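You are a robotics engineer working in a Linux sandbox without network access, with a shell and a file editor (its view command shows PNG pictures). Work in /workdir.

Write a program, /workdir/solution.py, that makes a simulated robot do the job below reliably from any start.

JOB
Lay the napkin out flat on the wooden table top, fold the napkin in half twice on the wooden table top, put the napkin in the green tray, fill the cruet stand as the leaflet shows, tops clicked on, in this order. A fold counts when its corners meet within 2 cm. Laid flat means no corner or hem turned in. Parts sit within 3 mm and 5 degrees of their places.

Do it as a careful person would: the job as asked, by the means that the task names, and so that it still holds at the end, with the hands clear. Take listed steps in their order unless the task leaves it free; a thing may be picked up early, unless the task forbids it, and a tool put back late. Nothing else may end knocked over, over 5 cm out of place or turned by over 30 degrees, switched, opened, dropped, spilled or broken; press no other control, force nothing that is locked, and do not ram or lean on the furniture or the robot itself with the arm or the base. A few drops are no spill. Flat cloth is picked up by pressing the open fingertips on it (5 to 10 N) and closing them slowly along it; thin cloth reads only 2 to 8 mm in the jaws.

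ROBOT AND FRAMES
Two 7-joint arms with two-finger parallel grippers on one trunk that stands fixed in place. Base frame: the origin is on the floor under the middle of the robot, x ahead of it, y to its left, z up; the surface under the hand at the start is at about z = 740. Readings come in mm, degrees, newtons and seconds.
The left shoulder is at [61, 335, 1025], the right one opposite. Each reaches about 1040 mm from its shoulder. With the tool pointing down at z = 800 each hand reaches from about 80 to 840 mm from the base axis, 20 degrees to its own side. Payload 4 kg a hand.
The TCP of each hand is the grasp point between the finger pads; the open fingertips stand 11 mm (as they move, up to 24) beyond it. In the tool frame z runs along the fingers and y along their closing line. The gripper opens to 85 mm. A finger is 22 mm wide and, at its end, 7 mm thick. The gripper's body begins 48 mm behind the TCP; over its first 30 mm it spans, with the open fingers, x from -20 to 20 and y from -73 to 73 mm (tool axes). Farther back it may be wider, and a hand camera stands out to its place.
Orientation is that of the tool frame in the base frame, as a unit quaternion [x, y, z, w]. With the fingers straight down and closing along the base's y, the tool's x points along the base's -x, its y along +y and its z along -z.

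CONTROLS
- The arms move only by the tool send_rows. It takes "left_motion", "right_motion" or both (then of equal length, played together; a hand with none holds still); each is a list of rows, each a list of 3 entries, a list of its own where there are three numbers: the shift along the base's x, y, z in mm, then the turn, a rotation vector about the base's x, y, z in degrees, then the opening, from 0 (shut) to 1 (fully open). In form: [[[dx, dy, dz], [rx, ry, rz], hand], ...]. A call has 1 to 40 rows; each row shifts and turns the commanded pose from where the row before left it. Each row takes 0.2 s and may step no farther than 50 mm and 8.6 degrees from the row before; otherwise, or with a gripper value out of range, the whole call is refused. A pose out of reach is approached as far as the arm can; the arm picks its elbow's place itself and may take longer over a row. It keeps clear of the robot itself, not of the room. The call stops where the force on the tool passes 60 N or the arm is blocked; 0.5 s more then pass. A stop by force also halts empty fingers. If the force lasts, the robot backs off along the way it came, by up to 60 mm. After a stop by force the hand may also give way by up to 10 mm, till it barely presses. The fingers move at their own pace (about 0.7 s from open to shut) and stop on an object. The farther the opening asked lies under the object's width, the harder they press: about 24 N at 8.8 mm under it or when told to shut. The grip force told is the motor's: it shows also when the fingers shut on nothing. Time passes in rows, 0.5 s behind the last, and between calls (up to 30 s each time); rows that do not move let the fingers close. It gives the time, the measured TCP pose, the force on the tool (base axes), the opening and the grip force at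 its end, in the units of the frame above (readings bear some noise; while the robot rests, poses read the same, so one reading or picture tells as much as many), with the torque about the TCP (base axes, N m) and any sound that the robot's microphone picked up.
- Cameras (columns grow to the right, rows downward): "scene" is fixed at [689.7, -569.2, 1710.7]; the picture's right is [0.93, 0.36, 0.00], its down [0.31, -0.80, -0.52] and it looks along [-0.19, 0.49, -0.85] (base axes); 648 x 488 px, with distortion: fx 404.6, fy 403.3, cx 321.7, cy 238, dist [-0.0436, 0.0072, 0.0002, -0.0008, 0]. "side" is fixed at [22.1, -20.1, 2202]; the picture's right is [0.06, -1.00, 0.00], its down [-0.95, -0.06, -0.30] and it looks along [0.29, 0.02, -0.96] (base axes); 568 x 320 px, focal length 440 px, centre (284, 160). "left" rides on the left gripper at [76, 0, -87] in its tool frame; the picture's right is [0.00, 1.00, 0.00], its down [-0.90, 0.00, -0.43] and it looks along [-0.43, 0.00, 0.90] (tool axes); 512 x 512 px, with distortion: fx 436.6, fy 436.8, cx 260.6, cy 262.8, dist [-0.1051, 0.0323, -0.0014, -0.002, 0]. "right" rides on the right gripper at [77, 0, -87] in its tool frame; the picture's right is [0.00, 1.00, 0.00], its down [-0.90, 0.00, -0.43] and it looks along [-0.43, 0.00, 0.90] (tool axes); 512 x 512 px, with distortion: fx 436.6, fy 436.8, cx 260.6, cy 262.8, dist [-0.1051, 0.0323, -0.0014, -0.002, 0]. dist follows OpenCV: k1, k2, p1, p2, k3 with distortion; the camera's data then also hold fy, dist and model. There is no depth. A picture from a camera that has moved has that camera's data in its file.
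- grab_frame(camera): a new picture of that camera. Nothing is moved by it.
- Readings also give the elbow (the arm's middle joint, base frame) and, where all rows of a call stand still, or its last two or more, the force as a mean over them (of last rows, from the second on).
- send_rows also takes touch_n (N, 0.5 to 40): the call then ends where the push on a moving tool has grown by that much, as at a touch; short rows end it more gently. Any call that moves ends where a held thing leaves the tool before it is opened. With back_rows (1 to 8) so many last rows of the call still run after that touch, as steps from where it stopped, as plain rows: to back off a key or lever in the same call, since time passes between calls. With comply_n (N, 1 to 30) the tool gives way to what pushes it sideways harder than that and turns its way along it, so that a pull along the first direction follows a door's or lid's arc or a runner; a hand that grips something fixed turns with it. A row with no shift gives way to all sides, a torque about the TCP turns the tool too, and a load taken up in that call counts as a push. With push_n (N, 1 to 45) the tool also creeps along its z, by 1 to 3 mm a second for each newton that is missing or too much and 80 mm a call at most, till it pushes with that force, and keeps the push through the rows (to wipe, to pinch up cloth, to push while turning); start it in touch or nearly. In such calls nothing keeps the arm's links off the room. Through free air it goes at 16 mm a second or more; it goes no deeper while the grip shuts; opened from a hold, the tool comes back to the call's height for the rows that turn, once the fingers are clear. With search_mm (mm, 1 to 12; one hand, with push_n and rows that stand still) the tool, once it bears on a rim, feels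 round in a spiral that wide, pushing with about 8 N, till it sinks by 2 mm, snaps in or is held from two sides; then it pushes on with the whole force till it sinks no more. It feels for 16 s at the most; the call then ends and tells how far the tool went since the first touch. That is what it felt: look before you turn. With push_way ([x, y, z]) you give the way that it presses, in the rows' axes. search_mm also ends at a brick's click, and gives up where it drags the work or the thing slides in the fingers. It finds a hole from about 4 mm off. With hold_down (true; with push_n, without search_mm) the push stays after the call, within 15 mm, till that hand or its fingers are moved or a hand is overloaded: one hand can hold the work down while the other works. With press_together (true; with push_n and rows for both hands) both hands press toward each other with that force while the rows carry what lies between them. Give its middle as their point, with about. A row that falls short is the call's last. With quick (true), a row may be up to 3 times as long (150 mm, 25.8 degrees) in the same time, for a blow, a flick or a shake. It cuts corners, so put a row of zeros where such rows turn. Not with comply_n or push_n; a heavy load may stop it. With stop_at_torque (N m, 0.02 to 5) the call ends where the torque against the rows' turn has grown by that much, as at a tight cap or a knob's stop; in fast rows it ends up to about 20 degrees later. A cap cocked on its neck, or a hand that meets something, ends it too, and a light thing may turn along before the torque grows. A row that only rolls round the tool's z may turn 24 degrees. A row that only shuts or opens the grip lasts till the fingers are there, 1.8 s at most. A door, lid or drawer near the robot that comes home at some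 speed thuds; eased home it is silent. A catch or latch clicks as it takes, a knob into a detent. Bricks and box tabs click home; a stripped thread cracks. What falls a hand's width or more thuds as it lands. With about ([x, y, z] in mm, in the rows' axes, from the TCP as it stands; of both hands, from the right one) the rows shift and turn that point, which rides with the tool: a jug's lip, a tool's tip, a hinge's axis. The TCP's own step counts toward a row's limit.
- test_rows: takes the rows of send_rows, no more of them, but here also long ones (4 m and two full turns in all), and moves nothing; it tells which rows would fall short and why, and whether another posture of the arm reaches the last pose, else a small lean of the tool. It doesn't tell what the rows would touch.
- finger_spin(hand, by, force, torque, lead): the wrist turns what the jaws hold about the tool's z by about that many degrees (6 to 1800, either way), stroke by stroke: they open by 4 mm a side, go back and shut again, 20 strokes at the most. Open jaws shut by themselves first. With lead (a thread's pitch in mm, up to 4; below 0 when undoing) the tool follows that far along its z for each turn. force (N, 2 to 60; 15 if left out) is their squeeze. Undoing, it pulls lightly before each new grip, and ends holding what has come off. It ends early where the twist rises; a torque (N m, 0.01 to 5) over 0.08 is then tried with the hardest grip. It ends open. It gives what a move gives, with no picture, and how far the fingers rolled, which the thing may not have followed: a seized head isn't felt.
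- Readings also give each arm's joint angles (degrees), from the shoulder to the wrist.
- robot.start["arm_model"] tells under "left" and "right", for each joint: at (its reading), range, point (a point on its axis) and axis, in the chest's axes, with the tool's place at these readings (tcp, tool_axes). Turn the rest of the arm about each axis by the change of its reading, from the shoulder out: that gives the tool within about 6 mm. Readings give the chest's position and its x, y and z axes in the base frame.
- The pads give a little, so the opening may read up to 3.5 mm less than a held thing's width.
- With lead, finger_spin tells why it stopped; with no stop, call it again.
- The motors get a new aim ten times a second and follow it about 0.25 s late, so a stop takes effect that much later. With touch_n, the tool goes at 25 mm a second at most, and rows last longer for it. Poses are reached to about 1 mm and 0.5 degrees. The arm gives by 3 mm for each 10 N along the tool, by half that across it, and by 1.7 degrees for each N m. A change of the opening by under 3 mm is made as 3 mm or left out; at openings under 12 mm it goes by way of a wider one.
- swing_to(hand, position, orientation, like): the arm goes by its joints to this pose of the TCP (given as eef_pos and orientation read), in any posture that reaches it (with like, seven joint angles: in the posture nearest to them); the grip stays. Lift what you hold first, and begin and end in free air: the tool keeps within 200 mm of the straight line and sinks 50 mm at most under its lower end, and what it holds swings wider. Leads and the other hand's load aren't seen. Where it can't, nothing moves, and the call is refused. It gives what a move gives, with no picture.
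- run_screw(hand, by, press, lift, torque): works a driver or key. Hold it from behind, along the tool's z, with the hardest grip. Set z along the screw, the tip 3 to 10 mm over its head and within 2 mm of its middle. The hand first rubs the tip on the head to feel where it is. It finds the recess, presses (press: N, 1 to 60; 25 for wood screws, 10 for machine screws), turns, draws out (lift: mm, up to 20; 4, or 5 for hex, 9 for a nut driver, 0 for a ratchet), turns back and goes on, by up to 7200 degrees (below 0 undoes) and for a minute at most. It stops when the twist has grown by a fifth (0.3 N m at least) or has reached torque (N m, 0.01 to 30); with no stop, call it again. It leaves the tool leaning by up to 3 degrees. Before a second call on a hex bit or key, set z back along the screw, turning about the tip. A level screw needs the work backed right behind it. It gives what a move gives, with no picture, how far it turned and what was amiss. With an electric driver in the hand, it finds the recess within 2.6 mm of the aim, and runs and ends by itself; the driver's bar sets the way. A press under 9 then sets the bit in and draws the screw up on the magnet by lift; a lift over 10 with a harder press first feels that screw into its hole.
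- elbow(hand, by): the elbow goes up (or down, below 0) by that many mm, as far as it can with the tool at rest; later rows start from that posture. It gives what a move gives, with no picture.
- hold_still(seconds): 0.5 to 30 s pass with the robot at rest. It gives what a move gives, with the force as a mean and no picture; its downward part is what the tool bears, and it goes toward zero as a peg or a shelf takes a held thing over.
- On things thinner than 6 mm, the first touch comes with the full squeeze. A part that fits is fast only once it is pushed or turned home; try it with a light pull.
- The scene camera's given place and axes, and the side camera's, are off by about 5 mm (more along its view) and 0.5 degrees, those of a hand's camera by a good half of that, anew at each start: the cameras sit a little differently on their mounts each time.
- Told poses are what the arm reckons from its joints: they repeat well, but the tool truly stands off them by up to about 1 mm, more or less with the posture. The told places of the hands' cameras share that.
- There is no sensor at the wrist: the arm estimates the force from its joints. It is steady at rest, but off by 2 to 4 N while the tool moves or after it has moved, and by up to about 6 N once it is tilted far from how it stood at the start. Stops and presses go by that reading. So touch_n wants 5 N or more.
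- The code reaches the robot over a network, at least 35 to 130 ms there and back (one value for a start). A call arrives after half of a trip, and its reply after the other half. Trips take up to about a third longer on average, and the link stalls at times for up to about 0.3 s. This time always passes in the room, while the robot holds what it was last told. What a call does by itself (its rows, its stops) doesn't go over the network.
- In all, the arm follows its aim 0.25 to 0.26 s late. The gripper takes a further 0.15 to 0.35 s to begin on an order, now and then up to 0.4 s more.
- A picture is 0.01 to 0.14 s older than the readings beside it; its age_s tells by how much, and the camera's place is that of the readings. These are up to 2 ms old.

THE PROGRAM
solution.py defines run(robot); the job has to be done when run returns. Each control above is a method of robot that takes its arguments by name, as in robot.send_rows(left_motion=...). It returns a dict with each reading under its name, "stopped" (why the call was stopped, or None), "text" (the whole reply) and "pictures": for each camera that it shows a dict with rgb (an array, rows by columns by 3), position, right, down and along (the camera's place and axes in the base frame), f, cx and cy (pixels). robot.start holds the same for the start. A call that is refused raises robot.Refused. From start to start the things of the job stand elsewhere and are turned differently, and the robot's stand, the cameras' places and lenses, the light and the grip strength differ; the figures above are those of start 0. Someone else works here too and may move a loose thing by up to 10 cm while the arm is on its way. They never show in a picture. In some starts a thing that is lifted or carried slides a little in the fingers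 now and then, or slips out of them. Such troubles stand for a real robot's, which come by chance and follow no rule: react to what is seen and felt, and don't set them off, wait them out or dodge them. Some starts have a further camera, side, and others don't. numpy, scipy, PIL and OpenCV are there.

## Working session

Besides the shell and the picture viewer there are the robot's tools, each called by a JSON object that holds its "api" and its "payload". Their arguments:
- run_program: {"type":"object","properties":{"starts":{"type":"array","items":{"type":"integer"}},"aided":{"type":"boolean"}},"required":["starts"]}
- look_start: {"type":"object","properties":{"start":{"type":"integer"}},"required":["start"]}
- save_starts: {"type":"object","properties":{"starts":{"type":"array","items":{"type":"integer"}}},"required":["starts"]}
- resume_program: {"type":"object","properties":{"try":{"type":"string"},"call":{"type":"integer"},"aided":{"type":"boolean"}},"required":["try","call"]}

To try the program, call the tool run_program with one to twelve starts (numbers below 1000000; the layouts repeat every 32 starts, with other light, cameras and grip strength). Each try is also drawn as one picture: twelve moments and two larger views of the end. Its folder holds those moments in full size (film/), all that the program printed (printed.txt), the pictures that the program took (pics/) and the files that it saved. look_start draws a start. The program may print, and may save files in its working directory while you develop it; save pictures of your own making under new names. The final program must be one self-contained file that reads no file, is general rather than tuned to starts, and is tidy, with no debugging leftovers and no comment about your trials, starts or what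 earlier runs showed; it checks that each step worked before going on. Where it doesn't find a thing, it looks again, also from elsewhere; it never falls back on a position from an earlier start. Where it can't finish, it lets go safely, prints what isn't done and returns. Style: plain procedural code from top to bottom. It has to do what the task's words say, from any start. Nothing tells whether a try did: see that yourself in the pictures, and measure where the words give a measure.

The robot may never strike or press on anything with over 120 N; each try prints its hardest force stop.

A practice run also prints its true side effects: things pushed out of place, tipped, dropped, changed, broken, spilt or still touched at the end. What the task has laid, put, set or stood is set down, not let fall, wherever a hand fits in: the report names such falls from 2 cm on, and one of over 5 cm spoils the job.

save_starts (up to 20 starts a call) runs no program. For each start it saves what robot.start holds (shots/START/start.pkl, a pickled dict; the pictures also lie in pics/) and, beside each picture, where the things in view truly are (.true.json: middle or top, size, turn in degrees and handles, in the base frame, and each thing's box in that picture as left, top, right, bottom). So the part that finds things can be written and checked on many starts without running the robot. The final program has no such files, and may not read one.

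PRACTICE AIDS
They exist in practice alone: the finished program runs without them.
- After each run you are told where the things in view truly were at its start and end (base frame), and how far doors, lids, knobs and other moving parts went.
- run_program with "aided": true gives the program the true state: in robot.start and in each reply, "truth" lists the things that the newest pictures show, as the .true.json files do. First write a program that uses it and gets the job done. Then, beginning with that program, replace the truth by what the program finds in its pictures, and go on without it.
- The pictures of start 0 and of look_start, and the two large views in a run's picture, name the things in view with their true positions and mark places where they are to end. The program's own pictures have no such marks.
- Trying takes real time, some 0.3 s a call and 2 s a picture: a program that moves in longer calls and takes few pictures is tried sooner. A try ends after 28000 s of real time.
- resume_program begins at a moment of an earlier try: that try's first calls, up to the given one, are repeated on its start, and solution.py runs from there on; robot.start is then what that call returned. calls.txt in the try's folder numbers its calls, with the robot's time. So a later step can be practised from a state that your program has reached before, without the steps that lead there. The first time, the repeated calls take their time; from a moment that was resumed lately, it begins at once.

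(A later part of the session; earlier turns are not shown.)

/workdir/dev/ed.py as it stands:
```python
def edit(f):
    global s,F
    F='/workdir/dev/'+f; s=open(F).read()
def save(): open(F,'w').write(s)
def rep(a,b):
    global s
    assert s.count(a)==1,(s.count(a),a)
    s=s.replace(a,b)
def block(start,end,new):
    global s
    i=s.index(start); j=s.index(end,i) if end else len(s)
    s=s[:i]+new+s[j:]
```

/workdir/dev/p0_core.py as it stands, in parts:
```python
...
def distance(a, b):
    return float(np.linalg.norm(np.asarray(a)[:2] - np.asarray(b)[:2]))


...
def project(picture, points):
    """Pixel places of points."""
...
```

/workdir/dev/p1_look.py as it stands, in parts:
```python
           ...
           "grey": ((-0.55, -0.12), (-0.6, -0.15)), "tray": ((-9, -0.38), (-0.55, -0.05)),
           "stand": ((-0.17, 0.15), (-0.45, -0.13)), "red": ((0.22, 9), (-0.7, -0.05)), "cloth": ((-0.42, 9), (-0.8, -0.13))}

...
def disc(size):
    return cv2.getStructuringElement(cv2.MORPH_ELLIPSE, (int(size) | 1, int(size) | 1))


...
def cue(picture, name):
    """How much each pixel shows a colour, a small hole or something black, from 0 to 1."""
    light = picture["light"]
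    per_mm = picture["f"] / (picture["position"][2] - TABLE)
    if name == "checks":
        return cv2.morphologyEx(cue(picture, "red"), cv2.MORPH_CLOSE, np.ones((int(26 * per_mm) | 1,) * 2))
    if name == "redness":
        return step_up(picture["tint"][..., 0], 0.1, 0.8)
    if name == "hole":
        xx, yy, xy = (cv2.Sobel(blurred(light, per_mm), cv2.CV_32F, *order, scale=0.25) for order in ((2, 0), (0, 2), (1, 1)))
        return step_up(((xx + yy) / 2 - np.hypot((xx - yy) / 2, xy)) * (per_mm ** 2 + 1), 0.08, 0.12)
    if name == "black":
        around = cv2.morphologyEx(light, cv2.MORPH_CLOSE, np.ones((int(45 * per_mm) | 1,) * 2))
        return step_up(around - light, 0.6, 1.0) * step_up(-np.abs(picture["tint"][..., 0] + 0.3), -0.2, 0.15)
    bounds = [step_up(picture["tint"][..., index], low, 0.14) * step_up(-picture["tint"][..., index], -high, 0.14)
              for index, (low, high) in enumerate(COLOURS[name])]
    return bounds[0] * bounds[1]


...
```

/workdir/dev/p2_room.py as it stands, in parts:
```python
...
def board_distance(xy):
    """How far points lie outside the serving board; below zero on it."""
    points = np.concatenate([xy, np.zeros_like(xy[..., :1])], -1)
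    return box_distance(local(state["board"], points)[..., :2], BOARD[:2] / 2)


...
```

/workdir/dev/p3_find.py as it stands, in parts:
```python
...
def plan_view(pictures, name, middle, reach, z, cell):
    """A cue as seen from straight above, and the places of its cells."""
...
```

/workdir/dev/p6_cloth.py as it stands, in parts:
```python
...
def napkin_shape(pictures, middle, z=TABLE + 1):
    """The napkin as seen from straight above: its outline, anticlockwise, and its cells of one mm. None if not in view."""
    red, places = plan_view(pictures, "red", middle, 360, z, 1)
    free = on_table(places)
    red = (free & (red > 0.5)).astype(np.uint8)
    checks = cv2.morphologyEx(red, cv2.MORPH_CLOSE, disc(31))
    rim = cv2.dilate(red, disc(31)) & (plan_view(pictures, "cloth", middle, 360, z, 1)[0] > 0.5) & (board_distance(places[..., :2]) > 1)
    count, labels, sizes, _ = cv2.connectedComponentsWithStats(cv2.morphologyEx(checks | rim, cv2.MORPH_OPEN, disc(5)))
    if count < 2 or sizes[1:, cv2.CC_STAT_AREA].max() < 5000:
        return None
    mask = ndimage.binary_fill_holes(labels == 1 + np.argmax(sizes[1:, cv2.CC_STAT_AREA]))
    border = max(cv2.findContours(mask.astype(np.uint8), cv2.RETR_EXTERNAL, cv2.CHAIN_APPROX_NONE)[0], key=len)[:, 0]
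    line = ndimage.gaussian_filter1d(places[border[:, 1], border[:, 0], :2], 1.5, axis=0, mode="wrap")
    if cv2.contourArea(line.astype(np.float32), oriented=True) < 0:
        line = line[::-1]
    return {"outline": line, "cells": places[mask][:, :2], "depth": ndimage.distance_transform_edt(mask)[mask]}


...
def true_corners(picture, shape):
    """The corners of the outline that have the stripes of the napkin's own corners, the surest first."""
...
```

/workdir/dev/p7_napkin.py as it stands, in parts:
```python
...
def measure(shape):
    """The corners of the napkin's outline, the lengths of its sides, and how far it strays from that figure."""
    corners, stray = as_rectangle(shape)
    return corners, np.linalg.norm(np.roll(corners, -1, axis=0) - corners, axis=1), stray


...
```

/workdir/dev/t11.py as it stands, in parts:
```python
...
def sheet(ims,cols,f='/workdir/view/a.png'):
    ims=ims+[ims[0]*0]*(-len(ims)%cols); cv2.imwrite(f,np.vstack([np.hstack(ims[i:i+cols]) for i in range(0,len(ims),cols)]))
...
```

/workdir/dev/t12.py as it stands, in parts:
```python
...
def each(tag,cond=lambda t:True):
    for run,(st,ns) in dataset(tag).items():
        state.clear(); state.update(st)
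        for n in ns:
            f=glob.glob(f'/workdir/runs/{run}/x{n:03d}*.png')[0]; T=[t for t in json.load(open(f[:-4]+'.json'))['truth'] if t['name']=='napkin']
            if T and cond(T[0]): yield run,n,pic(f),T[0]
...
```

View /workdir/view/a.png

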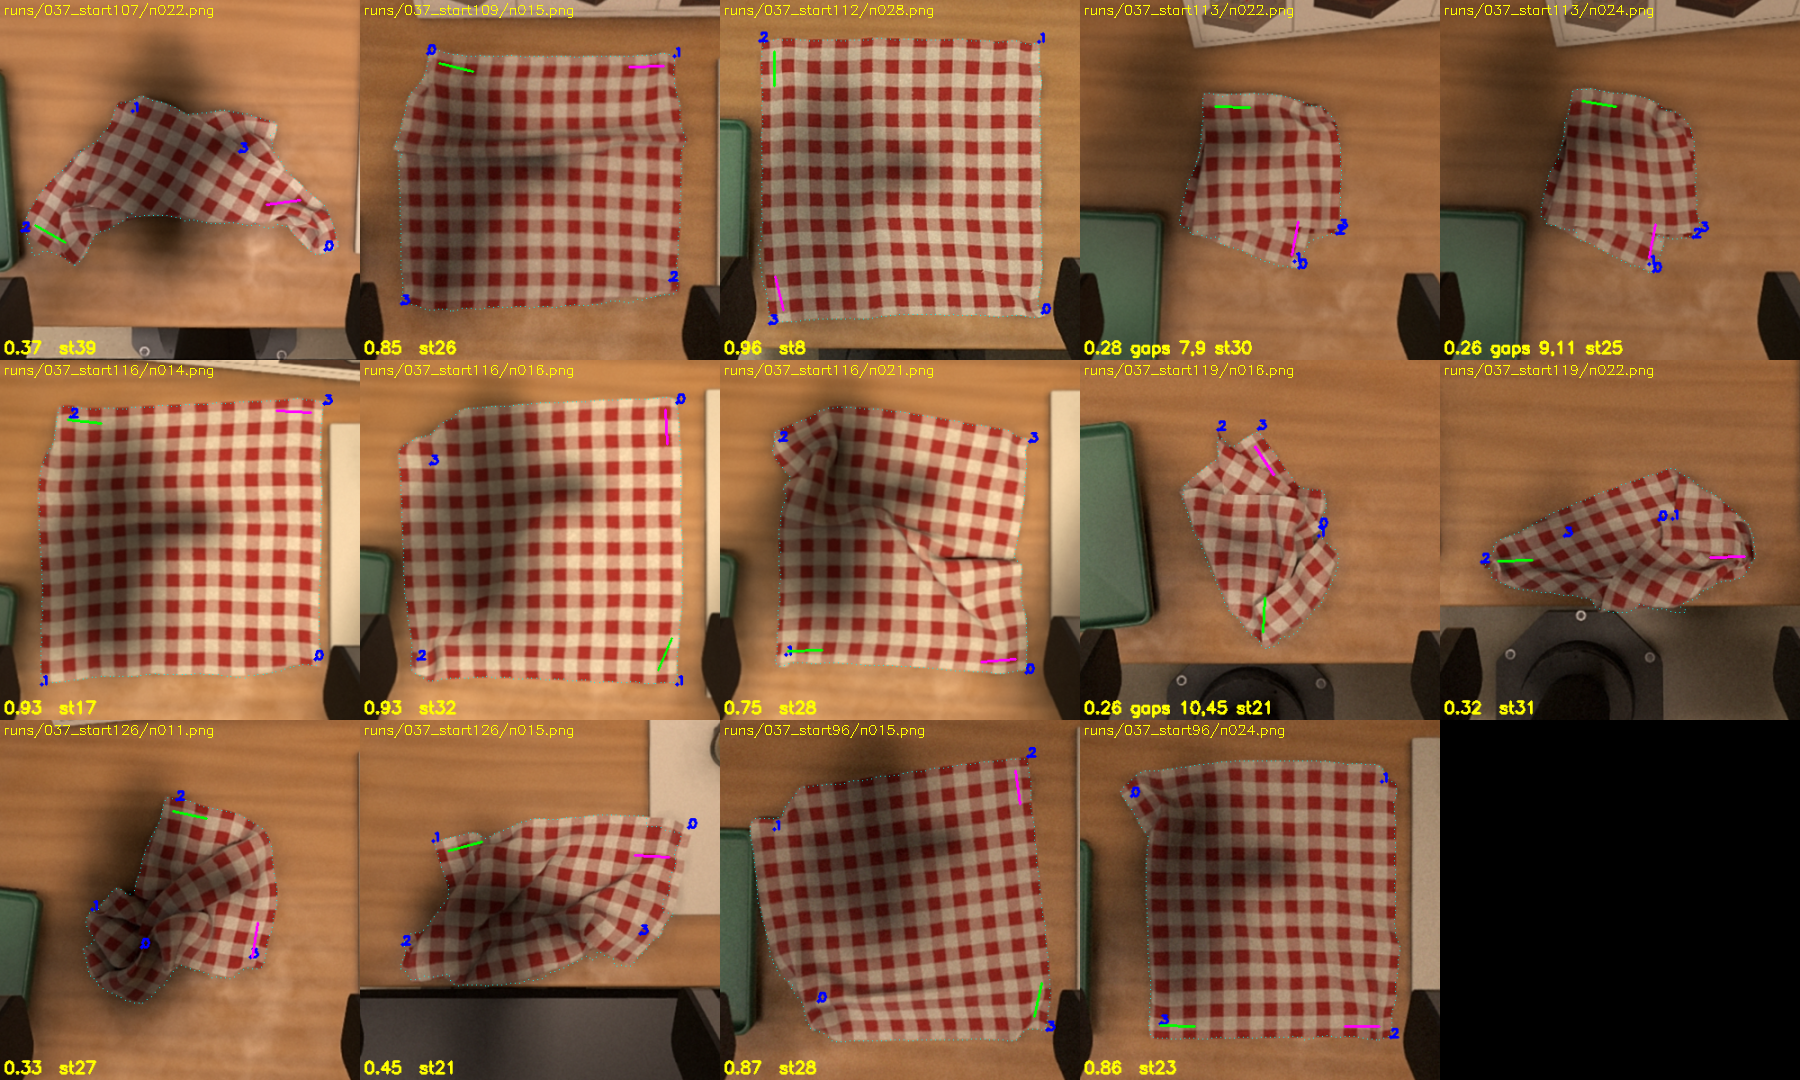

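```bash
cd /workdir
python3 - <<'E'
exec(open('/workdir/dev/ed.py').read())
edit('p1_look.py')
rep('''    if name == "hole":''','''    if name == "paleness":
        return -picture["tint"][..., 1]
    if name == "hole":''')
rep('''"cloth": ((-0.42, 9), (-0.8, -0.13))''','''"cloth": ((-0.42, 9), (-0.8, -0.15))''')
save()
edit('p6_cloth.py')
rep('''    rim = cv2.dilate(red, disc(31)) & (plan_view(pictures, "cloth", middle, 360, z, 1)[0] > 0.5) & (board_distance(places[..., :2]) > 1)
''','''    cloth, pale = (plan_view(pictures, name, middle, 360, z, 1)[0] for name in ("cloth", "paleness"))
    cloth = (cloth > 0.5) & (pale > 0.7 * np.median(np.r_[pale[red > 0], 0]))
    rim = cv2.dilate(red, disc(31)) & cloth & (board_distance(places[..., :2]) > 1)
''')
save()
E
cat > dev/t13.py <<'E'
exec(open('/workdir/dev/t12.py').read().split("if __name__")[0])
ims=[]
for run,n,p,t in each(sys.argv[1],lambda t:t['lies_open']>=0.92):
    C=np.array(t['own_corners']); s=napkin_shape([p],C.mean(0)[:2]); s['picture']=p; s['truth']=t; c,sides,stray=measure(s)
    K=true_corners(p,s); off=np.linalg.norm(c[:,None]-C[:,:2],axis=2).min(1)
    sc=[max([k['score'] for k in K if distance(k['point'],q)<12],default=0) for q in c]
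    print(run[9:],n,t['lies_open'],'area',round(len(s['cells'])/312**2,3),'sides',sides.round(),'stray',round(stray,1),'true off',off.round(),'z',C[np.linalg.norm(c[:,None]-C[:,:2],axis=2).argmin(1),2]-740,'scores',(np.array(sc)*100).round())
E
python3 dev/t13.py 037
```

```text
Traceback (most recent call last):
  File "/workdir/dev/t13.py", line 1, in <module>
    exec(open('/workdir/dev/t12.py').read().split("if __name__")[0])
    ~~~~^^^^^^^^^^^^^^^^^^^^^^^^^^^^^^^^^^^^^^^^^^^^^^^^^^^^^^^^^^^^
  File "<string>", line 1
    exec(open('/workdir/dev/t11.py').read().split("
                                                  ^
SyntaxError: unterminated string literal (detected at line 1)
```

```bash
cd /workdir && sed -i '1s/.*/exec(open("\/workdir\/dev\/t12.py").read().split("\\nif __name__")[0])/' dev/t13.py && python3 dev/t13.py 037
```

```text
100 13 0.98 area 1.009 sides [315. 308. 313. 312.] stray 12.5 true off [4. 4. 1. 6.] z [1. 1. 1. 1.] scores [63. 84. 80. 26.]
103 17 0.93 area 0.932 sides [288. 303. 310. 297.] stray 6.3 true off [7. 5. 4. 7.] z [1. 1. 1. 1.] scores [48. 80. 61. 72.]
103 18 0.95 area 0.96 sides [310. 307. 302. 300.] stray 4.0 true off [5. 2. 6. 1.] z [1. 1. 1. 1.] scores [64. 80. 60. 75.]
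103 21 0.95 area 0.963 sides [308. 301. 311. 305.] stray 8.9 true off [ 4.  3. 14.  3.] z [2. 4. 1. 2.] scores [67. 77. 60. 66.]
103 23 0.96 area 0.969 sides [300. 311. 304. 312.] stray 10.9 true off [ 3.  2. 15.  4.] z [3. 2. 1. 2.] scores [73. 83. 58. 75.]
107 14 0.99 area 0.997 sides [311. 309. 315. 307.] stray 5.2 true off [3. 2. 6. 2.] z [1. 1. 3. 8.] scores [60. 69. 80. 62.]
109 19 0.97 area 0.979 sides [309. 303. 316. 308.] stray 9.8 true off [24.  3.  7.  7.] z [1. 1. 4. 4.] scores [59. 71. 43. 62.]
109 21 0.98 area 0.991 sides [306. 316. 315. 307.] stray 7.6 true off [22.  1.  3.  7.] z [1. 1. 3. 4.] scores [56. 74. 80. 68.]
112 21 0.95 area 0.959 sides [310. 302. 309. 298.] stray 5.2 true off [3. 1. 5. 5.] z [5. 1. 2. 1.] scores [69. 47. 53. 73.]
112 22 0.97 area 0.976 sides [309. 312. 301. 308.] stray 4.9 true off [4. 4. 6. 3.] z [4. 1. 1. 1.] scores [77. 61. 52. 82.]
112 26 0.96 area 0.965 sides [307. 310. 313. 294.] stray 9.6 true off [5. 2. 3. 4.] z [2. 1. 1. 1.] scores [47. 61. 57. 73.]
112 28 0.96 area 0.975 sides [302. 308. 312. 309.] stray 6.4 true off [1. 1. 2. 8.] z [9. 1. 1. 1.] scores [28. 60. 55. 79.]
112 30 0.95 area 0.955 sides [307. 310. 296. 305.] stray 6.0 true off [2. 3. 2. 4.] z [11.  1.  1.  1.] scores [37. 59. 29. 60.]
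112 32 0.96 area 0.983 sides [304. 312. 316. 303.] stray 5.3 true off [3. 1. 5. 4.] z [10.  1.  1.  1.] scores [36. 60. 60. 77.]
113 16 0.99 area 1.002 sides [313. 307. 314. 311.] stray 4.2 true off [1. 2. 6. 3.] z [1. 1. 1. 1.] scores [78. 69. 81. 79.]
113 35 0.95 area 0.959 sides [308. 296. 317. 305.] stray 17.0 true off [ 6. 19.  6.  5.] z [4. 2. 1. 1.] scores [ 0.  0. 84. 58.]
113 37 0.94 area 0.945 sides [303. 304. 295. 314.] stray 21.2 true off [ 8. 15.  2.  2.] z [4. 2. 1. 1.] scores [ 0.  0. 87. 57.]
116 13 0.93 area 0.943 sides [304. 288. 318. 308.] stray 12.1 true off [14. 11. 39.  4.] z [1. 1. 1. 1.] scores [67. 71.  0. 75.]
116 14 0.93 area 0.951 sides [303. 313. 295. 308.] stray 17.0 true off [14.  6. 34.  7.] z [1. 1. 1. 1.] scores [67. 77.  0. 72.]
116 16 0.93 area 0.95 sides [320. 315. 290. 301.] stray 30.6 true off [ 5.  8. 66. 19.] z [1. 1. 1. 1.] scores [70. 72.  0. 20.]
116 17 0.92 area 0.941 sides [307. 312. 299. 300.] stray 30.5 true off [ 5.  8. 65. 23.] z [1. 1. 1. 1.] scores [55. 47.  0. 31.]
122 12 0.92 area 0.92 sides [289. 310. 290. 309.] stray 12.2 true off [ 3.  5. 14.  4.] z [1. 1. 2. 1.] scores [ 0. 62.  0. 78.]
122 13 0.98 area 0.98 sides [310. 304. 313. 309.] stray 12.9 true off [3. 1. 1. 4.] z [1. 1. 1. 1.] scores [ 0. 68. 52. 75.]
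96 11 0.92 area 0.929 sides [297. 304. 295. 313.] stray 21.1 true off [ 8. 19.  5.  3.] z [1. 1. 1. 1.] scores [83.  0. 63. 70.]
96 12 0.97 area 0.982 sides [307. 303. 315. 309.] stray 3.6 true off [3. 3. 2. 3.] z [1. 1. 1. 1.] scores [87. 69. 61. 77.]
96 13 0.93 area 0.936 sides [291. 313. 308. 302.] stray 24.1 true off [51.  1.  1. 14.] z [4. 1. 1. 1.] scores [ 0. 75. 64. 19.]
96 18 0.92 area 0.928 sides [298. 296. 312. 301.] stray 16.5 true off [ 4. 14. 36. 11.] z [ 1.  1.  1. 13.] scores [30. 55.  0. 45.]
96 19 0.99 area 0.996 sides [314. 310. 314. 306.] stray 11.1 true off [4. 7. 2. 5.] z [1. 1. 1. 9.] scores [38. 64. 87. 71.]
96 21 0.96 area 0.974 sides [309. 298. 314. 309.] stray 11.9 true off [ 1. 23.  6.  5.] z [1. 1. 1. 6.] scores [58.  0. 46. 61.]
96 23 0.97 area 0.985 sides [308. 314. 310. 306.] stray 13.1 true off [ 1. 23.  5.  5.] z [1. 1. 1. 6.] scores [67.  0. 61. 60.]
```

```bash
cd /workdir && cat > dev/t14.py <<'E'
exec(open("/workdir/dev/t12.py").read().split("\nif __name__")[0])
want={tuple(map(int,a.split('/')[:2])):int(a.split('/')[2]) for a in sys.argv[2:]}; ims=[]
for run,n,p,t in each(sys.argv[1],lambda t:t['lies_open']>=0.9):
    k=want.get((int(run[9:]),n))
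    if k is None: continue
    C=np.array(t['own_corners']); s=napkin_shape([p],C.mean(0)[:2]); c=measure(s)[0]; mid=c[k]*0.88+c.mean(0)*0.12; R=55; z=3.2
    o=np.arange(-R,R,1/z); P=np.stack(np.meshgrid(mid[0]-o,mid[1]-o,[741.],indexing='ij'),-1)[:,:,0]
    im=cv2.remap(np.clip(p['rgb'][:,:,::-1]*1.3,0,255).astype(np.uint8),project(p,P).astype(np.float32),None,cv2.INTER_CUBIC); px=lambda q:(int(round((mid[1]-q[1]+R)*z)),int(round((mid[0]-q[0]+R)*z)))
    for q in s['outline'][::2]: cv2.circle(im,px(q),0,(255,255,0),-1)
    for q in C: cv2.circle(im,px(q),3,(255,0,0),-1)
    cv2.circle(im,px(c[k]),3,(0,255,0),-1); cv2.putText(im,f'{run[9:]}/{n}',(4,20),0,0.6,(0,255,255),2); ims.append(im)
sheet(ims,4)
E
python3 dev/t14.py 037 100/13/3 109/21/0 122/13/0 96/19/0 103/23/2 96/23/1 112/32/0 116/14/0
```

```text
(no output)
```

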